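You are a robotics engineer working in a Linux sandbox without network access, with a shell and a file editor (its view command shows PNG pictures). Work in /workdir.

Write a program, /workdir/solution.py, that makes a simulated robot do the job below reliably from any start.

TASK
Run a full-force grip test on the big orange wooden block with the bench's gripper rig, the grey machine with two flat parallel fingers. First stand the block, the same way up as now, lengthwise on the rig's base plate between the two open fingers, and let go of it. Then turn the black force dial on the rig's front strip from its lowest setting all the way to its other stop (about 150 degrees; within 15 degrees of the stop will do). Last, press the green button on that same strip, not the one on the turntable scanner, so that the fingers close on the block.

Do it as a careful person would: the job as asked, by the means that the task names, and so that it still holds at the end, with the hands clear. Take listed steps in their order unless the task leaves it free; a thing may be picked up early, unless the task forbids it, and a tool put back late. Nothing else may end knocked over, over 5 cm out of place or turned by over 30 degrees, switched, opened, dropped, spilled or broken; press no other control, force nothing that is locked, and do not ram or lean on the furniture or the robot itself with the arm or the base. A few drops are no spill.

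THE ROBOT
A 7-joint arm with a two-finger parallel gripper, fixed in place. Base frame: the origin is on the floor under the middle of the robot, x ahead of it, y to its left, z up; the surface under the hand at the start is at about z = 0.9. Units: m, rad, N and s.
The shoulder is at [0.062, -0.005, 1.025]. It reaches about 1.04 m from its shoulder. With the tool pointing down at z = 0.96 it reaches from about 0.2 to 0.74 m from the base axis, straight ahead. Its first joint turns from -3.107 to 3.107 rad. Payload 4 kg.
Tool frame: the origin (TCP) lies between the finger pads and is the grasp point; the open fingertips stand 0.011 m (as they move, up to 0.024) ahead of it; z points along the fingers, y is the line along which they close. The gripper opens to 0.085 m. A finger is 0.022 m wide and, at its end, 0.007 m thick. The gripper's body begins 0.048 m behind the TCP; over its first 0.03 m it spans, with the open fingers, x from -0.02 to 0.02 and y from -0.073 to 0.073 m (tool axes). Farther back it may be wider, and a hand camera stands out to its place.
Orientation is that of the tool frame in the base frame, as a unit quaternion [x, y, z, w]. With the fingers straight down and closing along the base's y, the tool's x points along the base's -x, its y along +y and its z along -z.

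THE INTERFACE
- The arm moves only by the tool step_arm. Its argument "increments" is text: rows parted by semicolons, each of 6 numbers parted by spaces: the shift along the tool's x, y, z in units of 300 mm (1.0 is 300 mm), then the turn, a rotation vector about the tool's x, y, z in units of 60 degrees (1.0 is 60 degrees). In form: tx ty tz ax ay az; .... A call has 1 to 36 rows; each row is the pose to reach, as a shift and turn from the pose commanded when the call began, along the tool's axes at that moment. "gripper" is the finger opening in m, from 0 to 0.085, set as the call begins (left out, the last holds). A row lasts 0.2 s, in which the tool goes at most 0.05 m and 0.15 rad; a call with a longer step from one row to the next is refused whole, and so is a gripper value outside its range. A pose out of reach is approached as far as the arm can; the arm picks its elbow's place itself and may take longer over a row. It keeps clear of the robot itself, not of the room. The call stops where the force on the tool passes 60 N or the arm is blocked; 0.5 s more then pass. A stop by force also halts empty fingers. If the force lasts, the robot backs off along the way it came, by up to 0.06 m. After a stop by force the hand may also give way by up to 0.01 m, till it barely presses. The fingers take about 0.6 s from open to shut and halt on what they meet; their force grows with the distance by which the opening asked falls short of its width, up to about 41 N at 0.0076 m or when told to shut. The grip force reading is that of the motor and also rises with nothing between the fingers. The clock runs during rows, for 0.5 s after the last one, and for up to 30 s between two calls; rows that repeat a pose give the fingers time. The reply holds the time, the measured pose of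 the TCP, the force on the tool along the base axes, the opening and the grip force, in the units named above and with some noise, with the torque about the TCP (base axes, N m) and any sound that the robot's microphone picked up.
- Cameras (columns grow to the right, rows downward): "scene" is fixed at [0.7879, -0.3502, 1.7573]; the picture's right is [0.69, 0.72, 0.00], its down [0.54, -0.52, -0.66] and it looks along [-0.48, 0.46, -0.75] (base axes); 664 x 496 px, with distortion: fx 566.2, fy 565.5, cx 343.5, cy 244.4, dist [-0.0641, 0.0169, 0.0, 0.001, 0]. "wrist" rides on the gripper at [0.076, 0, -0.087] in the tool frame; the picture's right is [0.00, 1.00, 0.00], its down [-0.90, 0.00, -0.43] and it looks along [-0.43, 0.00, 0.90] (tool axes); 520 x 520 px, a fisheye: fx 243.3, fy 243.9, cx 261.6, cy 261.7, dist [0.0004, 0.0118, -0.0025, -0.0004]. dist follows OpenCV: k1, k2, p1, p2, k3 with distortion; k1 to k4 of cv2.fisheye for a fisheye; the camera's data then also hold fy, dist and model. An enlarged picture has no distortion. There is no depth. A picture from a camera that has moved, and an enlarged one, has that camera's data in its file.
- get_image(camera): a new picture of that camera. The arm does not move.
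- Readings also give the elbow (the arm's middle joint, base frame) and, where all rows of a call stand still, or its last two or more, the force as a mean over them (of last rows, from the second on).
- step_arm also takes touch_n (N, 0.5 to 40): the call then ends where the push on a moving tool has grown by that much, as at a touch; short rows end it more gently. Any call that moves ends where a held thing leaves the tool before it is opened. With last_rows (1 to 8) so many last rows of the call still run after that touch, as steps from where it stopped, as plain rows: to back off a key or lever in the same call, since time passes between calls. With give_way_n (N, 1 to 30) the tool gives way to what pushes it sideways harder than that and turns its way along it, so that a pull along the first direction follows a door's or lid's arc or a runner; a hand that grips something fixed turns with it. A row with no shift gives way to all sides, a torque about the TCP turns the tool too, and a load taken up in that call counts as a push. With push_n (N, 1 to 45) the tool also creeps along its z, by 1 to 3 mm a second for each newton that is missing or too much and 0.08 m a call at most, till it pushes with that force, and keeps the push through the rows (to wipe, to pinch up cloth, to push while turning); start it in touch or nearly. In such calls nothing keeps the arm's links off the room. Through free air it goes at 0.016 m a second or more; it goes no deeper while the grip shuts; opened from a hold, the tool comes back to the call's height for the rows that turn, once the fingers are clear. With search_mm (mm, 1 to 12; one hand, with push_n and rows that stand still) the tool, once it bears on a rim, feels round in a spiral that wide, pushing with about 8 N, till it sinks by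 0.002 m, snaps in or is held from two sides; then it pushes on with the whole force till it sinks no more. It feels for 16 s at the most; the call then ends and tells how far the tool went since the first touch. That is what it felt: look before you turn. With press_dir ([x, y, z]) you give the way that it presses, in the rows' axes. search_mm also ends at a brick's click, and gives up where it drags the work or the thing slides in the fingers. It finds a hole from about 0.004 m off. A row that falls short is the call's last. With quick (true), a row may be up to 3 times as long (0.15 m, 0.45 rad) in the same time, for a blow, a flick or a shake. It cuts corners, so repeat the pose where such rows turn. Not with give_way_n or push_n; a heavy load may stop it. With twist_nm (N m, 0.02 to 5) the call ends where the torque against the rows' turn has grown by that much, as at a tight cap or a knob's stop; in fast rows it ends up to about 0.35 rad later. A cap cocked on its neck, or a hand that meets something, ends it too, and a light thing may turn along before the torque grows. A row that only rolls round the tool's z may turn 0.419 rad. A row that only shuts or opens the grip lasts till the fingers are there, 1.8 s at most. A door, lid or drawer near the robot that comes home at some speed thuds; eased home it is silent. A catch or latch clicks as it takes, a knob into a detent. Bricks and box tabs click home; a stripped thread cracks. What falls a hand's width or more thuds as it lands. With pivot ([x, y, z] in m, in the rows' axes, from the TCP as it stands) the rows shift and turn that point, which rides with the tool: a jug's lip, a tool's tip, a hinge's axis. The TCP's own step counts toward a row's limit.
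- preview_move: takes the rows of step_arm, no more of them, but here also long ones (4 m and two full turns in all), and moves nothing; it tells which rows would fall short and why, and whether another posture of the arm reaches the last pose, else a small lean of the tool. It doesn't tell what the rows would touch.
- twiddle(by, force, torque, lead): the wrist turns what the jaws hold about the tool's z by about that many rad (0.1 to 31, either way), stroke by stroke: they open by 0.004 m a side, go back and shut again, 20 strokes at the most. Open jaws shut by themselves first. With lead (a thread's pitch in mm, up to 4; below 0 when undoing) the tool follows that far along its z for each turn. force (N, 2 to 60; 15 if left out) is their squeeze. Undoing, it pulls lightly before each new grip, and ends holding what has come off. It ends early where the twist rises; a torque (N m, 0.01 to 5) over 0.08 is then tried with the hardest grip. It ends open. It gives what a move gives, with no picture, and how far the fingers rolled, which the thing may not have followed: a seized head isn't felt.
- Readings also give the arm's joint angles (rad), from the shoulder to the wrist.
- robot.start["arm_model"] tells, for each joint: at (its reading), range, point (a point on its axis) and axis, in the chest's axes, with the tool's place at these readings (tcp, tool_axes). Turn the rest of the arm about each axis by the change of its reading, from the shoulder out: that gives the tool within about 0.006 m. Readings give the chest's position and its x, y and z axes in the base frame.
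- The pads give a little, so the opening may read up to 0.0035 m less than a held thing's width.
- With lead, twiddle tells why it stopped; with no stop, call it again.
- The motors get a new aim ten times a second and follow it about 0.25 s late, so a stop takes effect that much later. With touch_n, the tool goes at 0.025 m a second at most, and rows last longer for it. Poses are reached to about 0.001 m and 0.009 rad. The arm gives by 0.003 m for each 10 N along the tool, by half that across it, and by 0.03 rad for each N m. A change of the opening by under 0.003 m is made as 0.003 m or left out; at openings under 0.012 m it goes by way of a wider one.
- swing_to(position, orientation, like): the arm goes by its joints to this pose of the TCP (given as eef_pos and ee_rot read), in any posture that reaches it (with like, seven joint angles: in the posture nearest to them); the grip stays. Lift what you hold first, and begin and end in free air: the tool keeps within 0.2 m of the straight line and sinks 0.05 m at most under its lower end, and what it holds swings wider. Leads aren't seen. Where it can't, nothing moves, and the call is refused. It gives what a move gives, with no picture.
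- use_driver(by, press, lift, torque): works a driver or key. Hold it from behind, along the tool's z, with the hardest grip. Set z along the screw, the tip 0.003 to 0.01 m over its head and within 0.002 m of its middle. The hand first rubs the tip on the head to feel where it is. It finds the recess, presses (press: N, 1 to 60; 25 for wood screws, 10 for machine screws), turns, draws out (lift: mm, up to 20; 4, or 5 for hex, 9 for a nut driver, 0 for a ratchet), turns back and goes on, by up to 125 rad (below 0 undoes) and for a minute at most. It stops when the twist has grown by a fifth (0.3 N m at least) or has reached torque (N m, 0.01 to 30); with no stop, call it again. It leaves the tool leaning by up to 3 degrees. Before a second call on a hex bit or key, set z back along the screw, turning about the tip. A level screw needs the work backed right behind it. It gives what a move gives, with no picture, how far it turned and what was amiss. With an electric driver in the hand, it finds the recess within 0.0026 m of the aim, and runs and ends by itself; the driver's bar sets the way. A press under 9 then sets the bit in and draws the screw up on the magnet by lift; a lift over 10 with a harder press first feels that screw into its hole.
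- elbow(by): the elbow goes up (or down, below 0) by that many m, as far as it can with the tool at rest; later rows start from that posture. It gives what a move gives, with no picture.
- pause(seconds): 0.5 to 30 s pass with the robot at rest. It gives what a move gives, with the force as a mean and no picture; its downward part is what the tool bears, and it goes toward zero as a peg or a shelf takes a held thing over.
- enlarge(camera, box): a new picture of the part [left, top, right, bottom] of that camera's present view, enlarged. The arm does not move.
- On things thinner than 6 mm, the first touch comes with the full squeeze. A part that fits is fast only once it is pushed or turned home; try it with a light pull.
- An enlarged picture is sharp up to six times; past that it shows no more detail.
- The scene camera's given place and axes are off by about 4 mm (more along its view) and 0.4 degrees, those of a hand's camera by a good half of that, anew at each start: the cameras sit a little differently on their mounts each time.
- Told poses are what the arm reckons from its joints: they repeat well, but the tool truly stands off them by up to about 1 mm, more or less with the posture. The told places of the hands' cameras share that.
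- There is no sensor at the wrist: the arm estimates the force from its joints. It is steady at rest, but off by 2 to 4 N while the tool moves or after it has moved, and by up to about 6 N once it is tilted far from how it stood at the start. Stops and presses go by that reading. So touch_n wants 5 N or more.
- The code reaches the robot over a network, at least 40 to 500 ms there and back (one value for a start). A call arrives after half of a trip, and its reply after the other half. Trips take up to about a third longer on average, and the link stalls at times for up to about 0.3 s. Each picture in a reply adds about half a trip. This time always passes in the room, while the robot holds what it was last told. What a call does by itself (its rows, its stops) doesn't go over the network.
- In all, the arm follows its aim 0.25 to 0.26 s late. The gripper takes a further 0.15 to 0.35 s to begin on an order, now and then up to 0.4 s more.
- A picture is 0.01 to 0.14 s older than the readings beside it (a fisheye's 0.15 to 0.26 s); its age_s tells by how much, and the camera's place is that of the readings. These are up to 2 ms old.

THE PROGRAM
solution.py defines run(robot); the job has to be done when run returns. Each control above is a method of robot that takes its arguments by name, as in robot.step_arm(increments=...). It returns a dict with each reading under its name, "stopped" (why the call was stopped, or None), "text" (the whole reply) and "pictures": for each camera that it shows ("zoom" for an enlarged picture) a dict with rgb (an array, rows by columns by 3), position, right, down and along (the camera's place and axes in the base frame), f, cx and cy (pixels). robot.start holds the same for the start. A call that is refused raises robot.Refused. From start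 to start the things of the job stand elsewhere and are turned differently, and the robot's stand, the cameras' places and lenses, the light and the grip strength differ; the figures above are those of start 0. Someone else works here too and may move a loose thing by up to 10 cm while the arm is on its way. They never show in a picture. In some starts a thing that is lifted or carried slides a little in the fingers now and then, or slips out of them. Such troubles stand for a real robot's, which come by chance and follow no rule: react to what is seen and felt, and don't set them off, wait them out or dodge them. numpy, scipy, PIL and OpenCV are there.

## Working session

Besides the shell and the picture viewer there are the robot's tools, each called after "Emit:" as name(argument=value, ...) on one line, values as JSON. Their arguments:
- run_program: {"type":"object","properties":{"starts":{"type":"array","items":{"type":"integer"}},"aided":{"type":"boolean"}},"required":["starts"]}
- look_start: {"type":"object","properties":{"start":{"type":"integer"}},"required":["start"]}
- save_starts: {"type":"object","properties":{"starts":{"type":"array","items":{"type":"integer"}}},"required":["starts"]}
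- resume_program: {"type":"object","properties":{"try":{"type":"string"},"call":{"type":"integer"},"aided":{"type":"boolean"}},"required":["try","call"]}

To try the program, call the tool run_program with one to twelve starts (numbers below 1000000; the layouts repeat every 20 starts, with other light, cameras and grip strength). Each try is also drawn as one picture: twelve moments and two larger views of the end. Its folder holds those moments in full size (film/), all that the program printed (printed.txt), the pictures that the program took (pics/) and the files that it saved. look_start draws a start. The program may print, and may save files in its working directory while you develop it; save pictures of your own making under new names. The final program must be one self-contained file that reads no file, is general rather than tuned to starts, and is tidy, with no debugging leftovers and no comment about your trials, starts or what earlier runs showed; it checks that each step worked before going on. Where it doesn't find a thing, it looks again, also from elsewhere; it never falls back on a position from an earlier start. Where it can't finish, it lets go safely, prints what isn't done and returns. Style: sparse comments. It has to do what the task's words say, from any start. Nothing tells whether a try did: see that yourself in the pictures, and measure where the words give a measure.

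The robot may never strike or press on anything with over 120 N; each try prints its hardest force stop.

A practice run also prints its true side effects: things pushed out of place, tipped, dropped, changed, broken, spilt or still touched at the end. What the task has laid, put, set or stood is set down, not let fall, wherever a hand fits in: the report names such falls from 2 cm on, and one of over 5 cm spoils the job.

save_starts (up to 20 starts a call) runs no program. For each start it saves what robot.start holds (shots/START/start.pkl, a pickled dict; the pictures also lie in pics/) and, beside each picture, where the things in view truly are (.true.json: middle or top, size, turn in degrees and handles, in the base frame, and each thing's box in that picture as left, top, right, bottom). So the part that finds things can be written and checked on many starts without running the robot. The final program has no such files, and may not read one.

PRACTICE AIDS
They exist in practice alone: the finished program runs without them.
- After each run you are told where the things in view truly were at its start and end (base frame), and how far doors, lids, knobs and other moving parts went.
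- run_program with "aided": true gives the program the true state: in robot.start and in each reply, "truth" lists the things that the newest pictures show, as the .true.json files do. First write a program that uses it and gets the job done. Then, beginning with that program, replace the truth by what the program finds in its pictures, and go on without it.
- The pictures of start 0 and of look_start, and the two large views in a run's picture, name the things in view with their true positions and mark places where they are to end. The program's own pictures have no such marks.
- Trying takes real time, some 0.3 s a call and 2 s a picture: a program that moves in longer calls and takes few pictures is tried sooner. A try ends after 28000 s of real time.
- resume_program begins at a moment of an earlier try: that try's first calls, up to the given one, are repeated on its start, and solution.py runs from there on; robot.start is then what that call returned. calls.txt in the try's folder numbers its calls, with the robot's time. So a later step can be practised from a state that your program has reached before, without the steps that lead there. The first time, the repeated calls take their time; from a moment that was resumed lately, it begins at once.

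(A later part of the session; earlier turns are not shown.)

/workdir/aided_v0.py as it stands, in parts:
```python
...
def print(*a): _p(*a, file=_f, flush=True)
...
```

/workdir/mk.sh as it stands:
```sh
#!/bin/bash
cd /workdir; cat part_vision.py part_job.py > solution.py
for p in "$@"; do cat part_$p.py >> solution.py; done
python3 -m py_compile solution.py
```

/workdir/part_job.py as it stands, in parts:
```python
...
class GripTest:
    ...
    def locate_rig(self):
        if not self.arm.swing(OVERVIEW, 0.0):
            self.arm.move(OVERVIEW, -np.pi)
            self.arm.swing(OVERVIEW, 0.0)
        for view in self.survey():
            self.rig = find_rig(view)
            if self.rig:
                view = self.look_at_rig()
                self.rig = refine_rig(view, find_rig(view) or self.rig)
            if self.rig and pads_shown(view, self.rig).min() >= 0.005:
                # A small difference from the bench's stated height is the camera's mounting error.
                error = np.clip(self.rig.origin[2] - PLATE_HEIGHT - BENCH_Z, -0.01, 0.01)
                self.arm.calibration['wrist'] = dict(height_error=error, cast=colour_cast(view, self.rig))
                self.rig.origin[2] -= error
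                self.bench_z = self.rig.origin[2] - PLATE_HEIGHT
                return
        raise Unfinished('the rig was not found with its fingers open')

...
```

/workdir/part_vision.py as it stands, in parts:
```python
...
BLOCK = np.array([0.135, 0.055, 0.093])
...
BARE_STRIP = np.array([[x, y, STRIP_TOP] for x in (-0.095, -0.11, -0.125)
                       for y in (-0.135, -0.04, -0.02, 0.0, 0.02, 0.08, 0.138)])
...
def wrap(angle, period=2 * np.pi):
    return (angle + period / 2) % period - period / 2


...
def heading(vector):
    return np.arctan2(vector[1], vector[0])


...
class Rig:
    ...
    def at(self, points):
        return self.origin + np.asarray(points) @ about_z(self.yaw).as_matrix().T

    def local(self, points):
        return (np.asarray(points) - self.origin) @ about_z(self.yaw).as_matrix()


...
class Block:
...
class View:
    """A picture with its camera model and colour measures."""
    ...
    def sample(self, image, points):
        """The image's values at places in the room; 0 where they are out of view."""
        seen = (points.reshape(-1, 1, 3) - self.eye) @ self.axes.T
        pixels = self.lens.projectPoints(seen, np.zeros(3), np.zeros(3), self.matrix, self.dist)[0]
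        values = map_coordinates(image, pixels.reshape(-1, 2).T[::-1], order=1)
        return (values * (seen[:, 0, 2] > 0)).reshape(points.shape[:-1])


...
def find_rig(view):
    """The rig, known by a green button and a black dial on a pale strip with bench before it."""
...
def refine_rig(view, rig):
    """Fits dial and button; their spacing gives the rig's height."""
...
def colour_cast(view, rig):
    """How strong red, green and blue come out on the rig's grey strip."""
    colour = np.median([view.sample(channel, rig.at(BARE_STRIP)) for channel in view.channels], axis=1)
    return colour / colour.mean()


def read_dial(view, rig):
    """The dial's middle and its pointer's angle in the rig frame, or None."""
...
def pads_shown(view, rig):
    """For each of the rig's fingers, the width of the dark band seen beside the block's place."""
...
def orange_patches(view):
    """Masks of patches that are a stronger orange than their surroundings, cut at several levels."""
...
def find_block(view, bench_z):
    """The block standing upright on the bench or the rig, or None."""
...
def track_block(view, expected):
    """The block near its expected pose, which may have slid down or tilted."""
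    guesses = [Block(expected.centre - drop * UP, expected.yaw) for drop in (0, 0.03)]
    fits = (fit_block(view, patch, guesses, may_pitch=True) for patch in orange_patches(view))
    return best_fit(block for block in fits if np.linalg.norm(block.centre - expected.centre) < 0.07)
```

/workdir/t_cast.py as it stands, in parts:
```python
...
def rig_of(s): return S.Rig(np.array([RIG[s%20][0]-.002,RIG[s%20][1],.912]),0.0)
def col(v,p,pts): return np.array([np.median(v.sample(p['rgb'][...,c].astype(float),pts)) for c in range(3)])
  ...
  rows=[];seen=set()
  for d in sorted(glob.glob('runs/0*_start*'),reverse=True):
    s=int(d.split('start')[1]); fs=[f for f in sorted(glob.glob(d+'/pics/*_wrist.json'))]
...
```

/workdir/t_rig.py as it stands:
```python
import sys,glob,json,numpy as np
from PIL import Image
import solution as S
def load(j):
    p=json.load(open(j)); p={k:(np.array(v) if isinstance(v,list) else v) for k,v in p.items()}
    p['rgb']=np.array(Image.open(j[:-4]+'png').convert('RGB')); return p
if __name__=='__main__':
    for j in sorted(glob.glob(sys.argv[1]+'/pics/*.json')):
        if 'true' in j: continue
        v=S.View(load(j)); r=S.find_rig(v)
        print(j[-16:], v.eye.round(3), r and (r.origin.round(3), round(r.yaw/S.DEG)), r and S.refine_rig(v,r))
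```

```bash
cd /workdir && python3 - <<'E'
v=open('part_vision.py').read()
v=v.replace("""    colour = np.median([view.sample(channel, rig.at(BARE_STRIP)) for channel in view.channels], axis=1)
""","""    strip = rig.at(BARE_STRIP)
    colour = np.median([view.sample(channel, strip) for channel in view.channels], axis=1)
""")
open('part_vision.py','w').write(v)
j=open('part_job.py').read()
j=j.replace("""                self.arm.calibration['wrist'] = dict(height_error=error, cast=colour_cast(view, self.rig))
""","""                cast = colour_cast(view, self.rig)
                self.arm.calibration['wrist'] = dict(height_error=error, cast=cast)
""")
open('part_job.py','w').write(j)
E
./mk.sh; cat > t_audit.py <<'E'
import sys,glob,numpy as np,cv2,pickle
from multiprocessing import Pool
from t_rig import load
from t_cast import rig_of
import solution as S
cv2.setNumThreads(1)
MODES={'plain':((1,1,1),0,0),'cold':((.9,1,1.08),0,0),'warm':((1.08,1,.88),0,0),'dim':((.55,)*3,0,4),'bright':((1.3,)*3,0,0),'blur':((1,1,1),1.2,6)}
def spoil(p,mode):
    g,b,n=MODES[mode]; x=p['rgb'].astype(np.float32)*g
    if b: x=cv2.GaussianBlur(x,(0,0),b)
    x=x+np.random.RandomState(0).randn(*x.shape)*n
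    return {**p,'rgb':np.clip(x,0,255).astype(np.uint8)}
def tcp_of(p):
    y=p['right']; z=0.9026*p['along']-0.4305*p['down']; x=np.cross(y,z)
    return p['position']-0.076*x+0.087*z,S.heading(-x)
def one(a):
    d,mode=a; s=int(d.split('start')[1]); t=rig_of(s)
    P=[load(f) for f in sorted(glob.glob(d+'/pics/*_wrist.json'))[1:]]
    T=[tcp_of(p) for p in P]
    V=lambda i,**k:S.View(spoil(P[i],mode),**k)
    far=S.find_rig(V(0)); v=V(1); r=S.find_rig(v); o={'far':far is not None,'near':r is not None}
    rig=r and S.refine_rig(v,r); o['refined']=rig is not None
    if rig is None: return d,mode,o
    o['rig_err']=np.linalg.norm((rig.origin-t.origin)[:2])*1000; o['open']=S.pads_shown(v,rig).min()*1000
    e=np.clip(rig.origin[2]-.912,-.01,.01); k=dict(height_error=e,cast=S.colour_cast(v,rig)); rig.origin[2]-=e
    dial=[i for i in range(len(P)) if np.linalg.norm(T[i][0]-rig.at(S.DIAL)-.06*S.UP)<.012]
    rd=lambda i:(lambda r:r[1]/S.DEG if r else np.nan)(S.read_dial(V(i,**k),rig))
    o['dial0']=rd(dial[0]-1); o['dialA']=rd(dial[0]); o['dialB']=rd(dial[1]); o['dial1']=rd(dial[-1]+1)
    o['closed']=S.pads_shown(V(len(P)-2,**k),rig).max()*1000
    o['open2']=S.pads_shown(V(dial[-1]+1,**k),rig).min()*1000
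    b=S.find_block(V(len(P)-1,**k),.9); o['end_score']=b.score if b else 0
    if b: o['end_x'],o['end_y'],o['end_z']=(rig.local(b.centre)-S.BLOCK[2]/2*S.UP)*1000; o['end_yaw']=S.wrap(b.yaw-rig.yaw,np.pi)/S.DEG
    low=[i for i in range(2,dial[0]) if T[i][0][2]<1.0][0]
    b=S.find_block(V(low-1,**k),.9); o['hover_score']=b.score if b else 0
    for n,i in(('down',low),('held',low+3),('set',[i for i in range(2,dial[0]) if T[i][0][2]<1.0][-1])):
        b=S.track_block(V(i,**k),S.Block(T[i][0]+(0.026-S.BLOCK[2]/2)*S.UP,T[i][1]))
        o[n+'_score']=b.score if b else 0
        if b: o[n+'_pitch']=b.pitch/S.DEG
    return d,mode,o
if __name__=='__main__':
    D=[d for pre in ('023','024','025') for d in sorted(glob.glob(f'runs/{pre}_*')) if '52000' not in d]+sorted(glob.glob('runs/*_start20??'))
    modes=sys.argv[1:] or list(MODES)
    R=Pool(2).map(one,[(d,m) for m in modes for d in D]); pickle.dump(R,open('/tmp/audit.pkl','wb'))
    keys=list(R[0][2]); print(len(D),modes)
    for key in keys:
        row=f'{key:12}'
        for m in modes:
            x=np.array([o.get(key,np.nan) for d,mm,o in R if mm==m],float); n=np.isnan(x).sum()
            row+=f' | {np.nanmin(x):.2f} {np.nanmax(x):.2f}'+(f' nan{n}' if n else '')
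        print(row)
E
export OMP_NUM_THREADS=1; time python3 t_audit.py
```

```text
49 ['plain', 'cold', 'warm', 'dim', 'bright', 'blur']
far          | 1.00 1.00 | 1.00 1.00 | 1.00 1.00 | 1.00 1.00 | 1.00 1.00 | 1.00 1.00
near         | 1.00 1.00 | 1.00 1.00 | 1.00 1.00 | 1.00 1.00 | 1.00 1.00 | 1.00 1.00
refined      | 1.00 1.00 | 1.00 1.00 | 1.00 1.00 | 1.00 1.00 | 1.00 1.00 | 1.00 1.00
rig_err      | 0.17 6.50 | 0.18 6.46 | 0.17 6.52 | 0.33 6.37 | 0.19 6.50 | 0.37 6.48
open         | 10.00 12.50 | 10.00 12.50 | 10.00 12.50 | 9.50 12.50 | 10.00 13.00 | 9.50 12.00
dial0        | 74.09 75.59 | 74.05 75.54 | 73.99 75.55 | 74.02 75.65 | 74.07 75.57 | 73.79 75.93
dialA        | 74.17 75.45 | 74.13 75.46 | 74.08 75.40 | 74.10 75.54 | 74.07 75.39 | 74.01 75.49
dialB        | 74.68 76.06 | 74.50 76.04 | 74.66 76.05 | 74.55 76.07 | 74.61 76.05 | 74.44 75.93
dial1        | -74.83 -72.50 | -74.79 -72.48 | -74.88 -72.46 | -75.05 -72.67 | -74.91 -72.42 | -75.19 -72.90
closed       | 0.00 0.00 | 0.00 0.00 | 0.00 0.00 | 0.00 0.00 | 0.00 0.00 | 0.00 0.00
open2        | 13.00 21.00 | 13.00 21.00 | 13.00 21.00 | 13.00 21.00 | 13.00 21.00 | 13.50 20.00
end_score    | 0.98 0.99 | 0.98 0.99 | 0.98 0.99 | 0.96 0.99 | 0.98 0.99 | 0.97 0.99
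end_x        | -0.81 2.27 | -0.80 2.23 | -0.86 2.19 | -0.46 2.30 | -0.88 2.17 | -0.80 2.20
end_y        | -1.00 1.80 | -1.04 1.79 | -1.10 1.75 | -1.10 1.87 | -1.00 1.80 | -1.07 1.80
end_z        | 0.57 3.24 | 0.62 3.41 | 0.69 3.47 | -0.13 2.55 | 0.79 3.25 | 0.64 4.55
end_yaw      | -0.51 0.23 | -0.54 0.17 | -0.48 0.18 | -0.54 0.15 | -0.49 0.20 | -0.39 0.32
hover_score  | 0.95 0.99 | 0.94 0.99 | 0.93 0.99 | 0.91 0.99 | 0.94 0.99 | 0.90 0.99
down_score   | 0.00 0.99 | 0.00 0.99 | 0.00 0.99 | 0.00 0.99 | 0.00 0.99 | 0.00 0.99
down_pitch   | 0.18 1.81 nan2 | 0.13 7.51 nan1 | 0.12 7.92 nan1 | -0.13 1.41 nan2 | 0.13 12.58 nan1 | 0.02 1.81 nan2
held_score   | 0.66 0.99 | 0.66 0.99 | 0.66 0.99 | 0.52 0.99 | 0.64 0.99 | 0.57 0.99
held_pitch   | -0.22 1.28 | -0.18 1.34 | -0.18 1.33 | -0.12 1.34 | -0.23 1.41 | -0.15 1.30
set_score    | 0.76 0.99 | 0.77 0.99 | 0.77 0.99 | 0.64 0.99 | 0.75 0.99 | 0.71 0.99
set_pitch    | -0.66 0.44 | -0.64 0.42 | -0.61 0.36 | -0.62 0.51 | -0.59 0.47 | -0.77 0.42
real	3m45.847s
user	7m4.089s
sys	0m12.589s
```

```bash
cd /workdir && python3 - <<'E'
import pickle,numpy as np
R=pickle.load(open('/tmp/audit.pkl','rb'))
for d,m,o in R:
    if m=='plain' and (o['down_score']<.85 or o['held_score']<.85 or o['set_score']<.85 or o['rig_err']>3.5): print(d,{k:round(float(o[k]),2) for k in('rig_err','hover_score','down_score','held_score','set_score')})
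E
sed -n 45,80p runs/025_start52008/calls.txt | tr '\n' ';'
python3 - <<'E'
import glob,numpy as np,sys
sys.path.insert(0,'/workdir')
from t_audit import *
d='/workdir/runs/025_start52008'; rig=rig_of(8)
for f in sorted(glob.glob(d+'/pics/*_wrist.json'))[-11:]:
    p=load(f); r=S.read_dial(S.View(p),rig); t,y=tcp_of(p); print(f[-14:],t.round(3),round(y/S.DEG),r and (r[0].round(4),round(r[1]/S.DEG)))
E
```

```text
runs/023_start4002 {'rig_err': 4.43, 'hover_score': 0.99, 'down_score': 0.91, 'held_score': 0.99, 'set_score': 0.99}
runs/023_start4003 {'rig_err': 2.05, 'hover_score': 0.98, 'down_score': 0.66, 'held_score': 0.69, 'set_score': 0.98}
runs/023_start4004 {'rig_err': 1.13, 'hover_score': 0.98, 'down_score': 0.0, 'held_score': 0.93, 'set_score': 0.97}
runs/023_start4005 {'rig_err': 4.45, 'hover_score': 0.98, 'down_score': 0.0, 'held_score': 0.99, 'set_score': 0.99}
runs/023_start4009 {'rig_err': 6.5, 'hover_score': 0.97, 'down_score': 0.9, 'held_score': 0.99, 'set_score': 0.96}
runs/024_start4010 {'rig_err': 4.58, 'hover_score': 0.99, 'down_score': 0.93, 'held_score': 0.89, 'set_score': 0.99}
runs/024_start4012 {'rig_err': 2.51, 'hover_score': 0.98, 'down_score': 0.64, 'held_score': 0.7, 'set_score': 0.99}
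runs/024_start4015 {'rig_err': 2.45, 'hover_score': 0.97, 'down_score': 0.68, 'held_score': 0.7, 'set_score': 0.99}
runs/024_start4018 {'rig_err': 1.07, 'hover_score': 0.96, 'down_score': 0.95, 'held_score': 0.78, 'set_score': 0.99}
runs/025_start52003 {'rig_err': 1.95, 'hover_score': 0.99, 'down_score': 0.65, 'held_score': 0.67, 'set_score': 0.97}
runs/025_start52005 {'rig_err': 3.71, 'hover_score': 0.99, 'down_score': 0.91, 'held_score': 0.99, 'set_score': 0.98}
runs/025_start52007 {'rig_err': 1.75, 'hover_score': 0.99, 'down_score': 0.79, 'held_score': 0.98, 'set_score': 0.94}
runs/025_start52008 {'rig_err': 3.65, 'hover_score': 0.97, 'down_score': 0.99, 'held_score': 0.99, 'set_score': 0.98}
runs/016_start2000 {'rig_err': 3.61, 'hover_score': 0.99, 'down_score': 0.99, 'held_score': 0.95, 'set_score': 0.99}
runs/016_start2003 {'rig_err': 0.64, 'hover_score': 0.97, 'down_score': 0.67, 'held_score': 0.67, 'set_score': 0.94}
runs/016_start2005 {'rig_err': 3.86, 'hover_score': 0.99, 'down_score': 0.99, 'held_score': 0.87, 'set_score': 0.99}
runs/016_start2006 {'rig_err': 2.29, 'hover_score': 0.98, 'down_score': 0.7, 'held_score': 0.76, 'set_score': 0.99}
runs/016_start2008 {'rig_err': 3.37, 'hover_score': 0.98, 'down_score': 0.8, 'held_score': 0.86, 'set_score': 0.99}
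runs/016_start2009 {'rig_err': 3.96, 'hover_score': 0.95, 'down_score': 0.84, 'held_score': 0.94, 'set_score': 0.93}
runs/017_start2012 {'rig_err': 0.84, 'hover_score': 0.99, 'down_score': 0.65, 'held_score': 0.67, 'set_score': 0.99}
runs/017_start2013 {'rig_err': 1.15, 'hover_score': 0.99, 'down_score': 0.95, 'held_score': 0.82, 'set_score': 0.76}
runs/017_start2014 {'rig_err': 5.78, 'hover_score': 0.97, 'down_score': 0.94, 'held_score': 0.9, 'set_score': 0.93}
runs/017_start2015 {'rig_err': 4.05, 'hover_score': 0.96, 'down_score': 0.64, 'held_score': 0.66, 'set_score': 0.99}
runs/017_start2017 {'rig_err': 4.65, 'hover_score': 0.96, 'down_score': 0.92, 'held_score': 0.98, 'set_score': 0.99}
runs/017_start2018 {'rig_err': 4.66, 'hover_score': 0.96, 'down_score': 0.93, 'held_score': 0.97, 'set_score': 0.92}
runs/017_start2019 {'rig_err': 2.82, 'hover_score': 0.99, 'down_score': 0.92, 'held_score': 0.8, 'set_score': 0.99}
45 61.0 s get_image;46 62.8 s step_arm;47 64.2 s step_arm;48 64.4 s get_image;49 65.7 s step_arm;50 67.3 s step_arm;51 67.4 s get_image;52 68.7 s step_arm;53 70.2 s step_arm;54 70.3 s get_image;55 74.1 s step_arm;56 76.7 s step_arm;57 76.9 s get_image;58 80.7 s step_arm;59 80.8 s get_image;60 82.0 s step_arm;61 84.8 s step_arm;62 87.0 s step_arm;63 91.5 s step_arm;64 93.1 s step_arm;65 94.6 s step_arm;66 96.4 s step_arm;67 96.6 s get_image;68 100.3 s step_arm;69 103.0 s step_arm;70 103.2 s get_image;71 107.0 s step_arm;72 107.1 s get_image;73 108.8 s step_arm;74 111.6 s step_arm;75 113.9 s step_arm;76 118.5 s step_arm;77 123.0 s step_arm;78 124.6 s step_arm;79 126.1 s step_arm;80 130.6 s step_arm;061_wrist.json [0.629 0.321 1.031] 0 (array([0.5135, 0.2312, 0.949 ]), 75)
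064_wrist.json [0.558 0.32  1.101] 0 (array([0.5122, 0.2305, 0.949 ]), 76)
068_wrist.json [0.513 0.229 1.008] -90 (array([0.5106, 0.2304, 0.949 ]), 75)
071_wrist.json [0.513 0.23  1.009] -1 (array([0.5115, 0.2293, 0.949 ]), 76)
081_wrist.json [0.558 0.321 1.099] 0 (array([0.5126, 0.2302, 0.949 ]), 46)
085_wrist.json [0.513 0.23  1.008] -90 (array([0.5105, 0.2304, 0.949 ]), 47)
088_wrist.json [0.513 0.23  1.008] 0 (array([0.5112, 0.2293, 0.949 ]), 46)
100_wrist.json [0.558 0.32  1.099] 0 (array([0.5123, 0.2303, 0.949 ]), -74)
101_wrist.json [0.558 0.32  1.099] 0 (array([0.5122, 0.2304, 0.949 ]), -74)
109_wrist.json [0.558 0.32  1.1  ] 0 (array([0.5122, 0.2302, 0.949 ]), -75)
110_wrist.json [0.558 0.32  1.1  ] 0 (array([0.5123, 0.2304, 0.949 ]), -74)
```

```bash
cd /workdir && python3 - <<'E'
import glob,numpy as np,cv2
from t_audit import *
ims=[]
for d in ('025_start52003','024_start4012','023_start4004','023_start4005'):
    fs=sorted(glob.glob(f'runs/{d}/pics/*_wrist.json'))[3:]
    for f in fs:
        p=load(f)
        if tcp_of(p)[0][2]<1.0: break
    im=p['rgb'].copy(); v=S.View(p)
    for patch in list(S.orange_patches(v))[:1]:
        cv2.drawContours(im,cv2.findContours(patch.astype(np.uint8),0,1)[0],-1,(0,0,255),1)
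    ims.append(cv2.resize(im,(380,380),interpolation=cv2.INTER_AREA))
cv2.imwrite('pics/down4.png',np.hstack(ims)[...,::-1])
E
```

```text
(no output)
```

View /workdir/pics/down4.png

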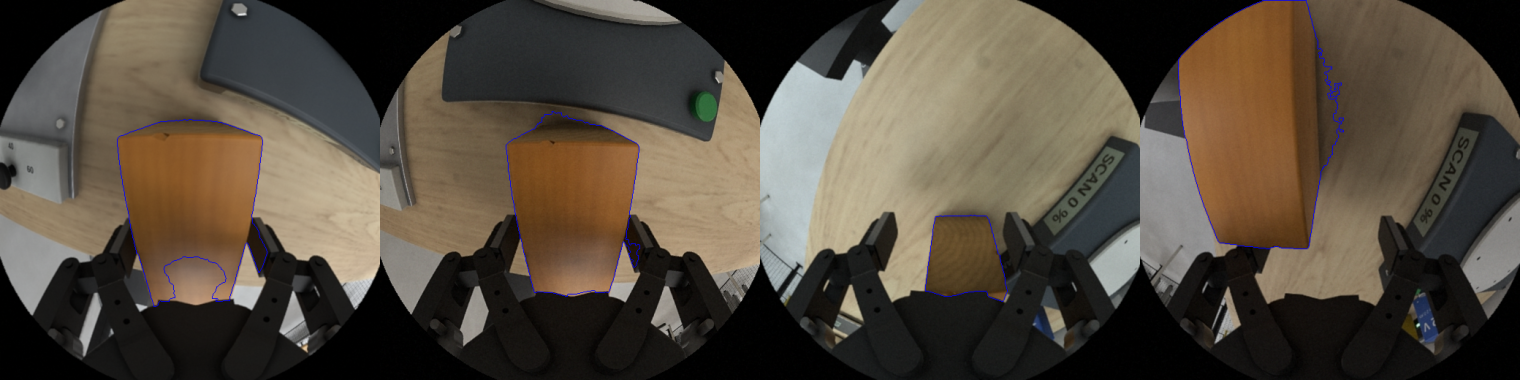

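```bash
cd /workdir && cat > t_glare.py <<'E'
from t_audit import *
def two(d):
    s=int(d.split('start')[1]); t=rig_of(s); fs=sorted(glob.glob(d+'/pics/*_wrist.json'))[1:]
    if len(fs)<12: return []
    v=S.View(load(fs[1]))
    if np.linalg.norm(v.eye[:2]-t.at([-.146,0,0])[:2])>0.02: return []
    r=S.find_rig(v); rig=r and S.refine_rig(v,r)
    if not rig: return [(-1,fs[1],0)]
    k=dict(height_error=np.clip(rig.origin[2]-.912,-.01,.01),cast=S.colour_cast(v,rig)); out=[]
    for f in fs[2:]:
        p=load(f); c,y=tcp_of(p)
        if c[2]>1.047 or np.linalg.norm(c-rig.at(S.DIAL)-.06*S.UP)<.015: continue
        b=S.track_block(S.View(p,**k),S.Block(c+(0.026-S.BLOCK[2]/2)*S.UP,y)); out.append((b.score if b else 0,f,b.pitch/S.DEG if b else 0))
    return out
if __name__=='__main__':
    D={}
    for d in sorted(glob.glob('runs/0*_start*')):
        if not d.startswith(('runs/019','runs/020','runs/021','runs/022')): D[d.split('start')[1]]=d
    R=sorted(sum(Pool(2).map(two,list(D.values())),[])); pickle.dump(R,open('/tmp/glare.pkl','wb'))
    x=np.array([r[0] for r in R]); print(len(x),np.histogram(x,[-2,0,.01,.45,.5,.55,.6,.65,.7,.8,.9,1.01]))
    for r in R[:40]: print(round(r[0],2),r[1][5:-11].replace('/pics',''),round(r[2],1),end='; ')
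    print('\npitch>4:',[(r[1][5:-11].replace('/pics',''),round(r[2])) for r in R if abs(r[2])>4])
E
export OMP_NUM_THREADS=1; time python3 t_glare.py
```

```text
2066 (array([   0,   61,    0,    0,    0,    0,   14,   45,   93,   96, 1757]), array([-2.  ,  0.  ,  0.01,  0.45,  0.5 ,  0.55,  0.6 ,  0.65,  0.7 ,
        0.8 ,  0.9 ,  1.01]))
0 003_start0/036 0; 0 003_start0/038 0; 0 003_start0/041 0; 0 003_start0/043 0; 0 003_start0/046 0; 0 003_start0/048 0; 0 003_start0/051 0; 0 003_start0/054 0; 0 003_start0/064 0; 0 003_start0/066 0; 0 003_start0/069 0; 0 003_start0/071 0; 0 003_start0/073 0; 0 003_start0/076 0; 0 003_start0/078 0; 0 003_start0/080 0; 0 004_start1/036 0; 0 004_start1/039 0; 0 004_start1/042 0; 0 004_start1/045 0; 0 004_start1/048 0; 0 004_start1/058 0; 0 004_start1/060 0; 0 004_start1/062 0; 0 004_start1/065 0; 0 004_start15/035 0; 0 004_start15/037 0; 0 004_start15/040 0; 0 004_start15/044 0; 0 004_start15/047 0; 0 004_start15/057 0; 0 004_start15/059 0; 0 004_start15/061 0; 0 004_start15/064 0; 0 004_start5/038 0; 0 004_start5/041 0; 0 004_start5/044 0; 0 004_start5/047 0; 0 004_start5/050 0; 0 004_start5/060 0; 
pitch>4: [('014_start1026/029', 14), ('014_start1026/032', 4)]
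real	2m4.784s
user	3m47.896s
sys	0m14.077s
```

```bash
cd /workdir && python3 - <<'E'
import pickle
R=pickle.load(open('/tmp/glare.pkl','rb'))
print([r[1][5:-11].replace('/pics','') for r in R if r[0]<.01 and not r[1].startswith(('runs/003','runs/004'))])
E
cp solution.py solution_v3.py; cp part_job.py part_job_v3.py; cp part_vision.py part_vision_v3.py; awk 'length>102' solution.py; diff solution_v2.py solution.py
```

```text
['013_start1004/013', '014_start1022/012', '015_start1031/012', '018_start31406/014', '018_start31408/013', '023_start4004/012', '023_start4005/013', '023_start4007/012', '024_start4015/012', '025_start52007/012']
29a30,31
> BARE_STRIP = np.array([[x, y, STRIP_TOP] for x in (-0.095, -0.11, -0.125)
>                        for y in (-0.135, -0.04, -0.02, 0.0, 0.02, 0.08, 0.138)])
108c110
<     def __init__(self, picture, height_error=0.0):
---
>     def __init__(self, picture, height_error=0.0, cast=1.0):
116,117c118,119
<         rgb = cv2.GaussianBlur(np.asarray(picture['rgb'], np.float32), (0, 0), 0.8)
<         r, g, b = np.moveaxis(rgb, -1, 0)
---
>         rgb = cv2.GaussianBlur(np.asarray(picture['rgb'], np.float32), (0, 0), 0.8) / cast
>         r, g, b = self.channels = np.moveaxis(rgb, -1, 0)
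119a122
>         self.warmth = (r - b) / (r + b + 6)
121c124
<         self.warmth = (r - b) / (r + b + 6) * ((hue > 0.25) & (hue < 0.76) & (r > 30))
---
>         self.orange = self.warmth * ((hue > 0.25) & (hue < 0.76) & (r > 30))
157,158d159
<     strip = np.array([[x, y, STRIP_TOP] for x in (-0.095, -0.11, -0.125)
<                       for y in (-0.135, -0.04, -0.02, 0.0, 0.02, 0.08, 0.138)])
162c163
<                           for points in (knob, strip, bench))
---
>                           for points in (knob, BARE_STRIP, bench))
195a197,203
> def colour_cast(view, rig):
>     """How strong red, green and blue come out on the rig's grey strip."""
>     strip = rig.at(BARE_STRIP)
>     colour = np.median([view.sample(channel, strip) for channel in view.channels], axis=1)
>     return colour / colour.mean()
> 
> 
226c234
<         mask = (view.warmth > level).astype(np.uint8)
---
>         mask = (view.orange > level).astype(np.uint8)
232c240
<             if areas[i] > 400 and np.median(view.warmth[patch]) > level + 0.06:
---
>             if areas[i] > 400 and np.median(view.orange[patch]) > level + 0.06:
333c341
<         self.camera_error = 0.0
---
>         self.calibration = {'wrist': {}, 'scene': {}}
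355c363
<         return View(reply['pictures'][camera], self.camera_error if camera == 'wrist' else 0.0)
---
>         return View(reply['pictures'][camera], **self.calibration[camera])
440,444c448,449
<                 rough = find_rig(view)
<                 self.rig = rough and refine_rig(view, rough)
<             if self.rig:
<                 if pads_shown(view, self.rig).min() < 0.005:
<                     raise Unfinished("the rig's fingers are not seen open")
---
>                 self.rig = refine_rig(view, find_rig(view) or self.rig)
>             if self.rig and pads_shown(view, self.rig).min() >= 0.005:
447c452,453
<                 self.arm.camera_error = error
---
>                 cast = colour_cast(view, self.rig)
>                 self.arm.calibration['wrist'] = dict(height_error=error, cast=cast)
451c457
<         raise Unfinished('the rig was not found')
---
>         raise Unfinished('the rig was not found with its fingers open')
```

Emit:
run_program(starts=[52000])

```text
start 52000: the program ran to its end; ended at 125 s after 78 calls; force stops 0; side effects: none; picture: runs/030_start52000/film.png
truly, at the start (base frame, m): wooden block middle [0.488, -0.159, 0.946], turned -103.0 degrees; gripper test bed top [0.576, 0.32, 0.912], turned 180.0 degrees; grip force dial middle [0.461, 0.23, 0.945], turned to -75.0 degrees (shut -75.0, open 75.0); close button middle [0.471, 0.435, 0.936], slid to -0.0 (shut 0.0, open 0.004); gripper finger middle [0.608, 0.257, 0.947], slid to 0.0 (shut 0.0, open 0.05); scan button middle [0.591, -0.145, 0.951], slid to -0.0 (shut 0.0, open 0.004); open button middle [0.471, 0.37, 0.936], slid to -0.0 (shut 0.0, open 0.004); scanner turntable middle [0.721, -0.06, 0.952], turned to 0.0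 degrees (shut 0.0, open 360.0); gripper finger middle [0.608, 0.383, 0.947], slid to 0.0 (shut 0.0, open 0.05)
truly, at the end (base frame, m): wooden block middle [0.575, 0.32, 0.959], turned 0.0 degrees; grip force dial middle [0.461, 0.23, 0.945], turned to 73.9 degrees (shut -75.0, open 75.0); close button middle [0.471, 0.435, 0.936], slid to -0.0 (shut 0.0, open 0.004); open button middle [0.471, 0.37, 0.936], slid to -0.0 (shut 0.0, open 0.004); gripper finger middle [0.608, 0.358, 0.947], slid to 0.0245 (shut 0.0, open 0.05); gripper finger middle [0.608, 0.281, 0.947], slid to 0.0245 (shut 0.0, open 0.05)
truly, parts that move: grip force dial turns from -75 (shut) to 75 (open) degrees: -75 at the start, -75 to 73.9 on the way, 73.9 at the end; close button slides from 0 (shut) to 4 (open) mm: -0 at the start, -0 to 3.5 on the way, -0 at the end; gripper finger slides from 0 (shut) to 50 (open) mm: 0 at the start, 0 to 24.5 on the way, 24.5 at the end; scan button slides from 0 (shut) to 4 (open) mm: -0 at the start, -0 to -0 on the way, -0 at the end; open button slides from 0 (shut) to 4 (open) mm: -0 at the start, -0 to -0 on the way, -0 at the end; scanner turntable turns from 0 (shut) to 360 (open) degrees: 0 at the start, 0 to 0 on the way, 0 at the end
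Done: the block is in the rig, the dial is at its stop and the fingers are closed.
```

```bash
cd /workdir && python3 - <<'E'
import glob,numpy as np
from t_cast import *
R=[]
for d in glob.glob('shots/6????'):
    s=int(d.split('/')[1]); p=load(d+'/pics/000_wrist.json'); v=S.View(p)
    if S.find_rig(v) is None: continue
    w=col(v,p,rig_of(s).at(strip)); R.append([s,w.mean(),w[0]/w[2],2*w[1]/(w[0]+w[2]),np.median(np.abs(p['rgb'].mean(2)-v.grey)[160:360,160:360])])
R=np.array(R); np.set_printoptions(suppress=True,precision=2)
for c,n in((1,'bright'),(2,'r/b'),(3,'green'),(4,'grain')):
    o=np.argsort(R[:,c]); print(n,[(int(R[i,0]),round(float(R[i,c]),2)) for i in (*o[:2],*o[-2:])])
E
```

```text
bright [(60014, 112.57), (60016, 112.97), (61000, 189.64), (62000, 197.89)]
r/b [(62010, 0.87), (61015, 0.91), (62014, 1.17), (60004, 1.22)]
green [(63019, 0.97), (60004, 0.98), (60016, 1.04), (63005, 1.05)]
grain [(62018, 0.42), (61014, 0.46), (60000, 1.26), (62019, 1.32)]
```

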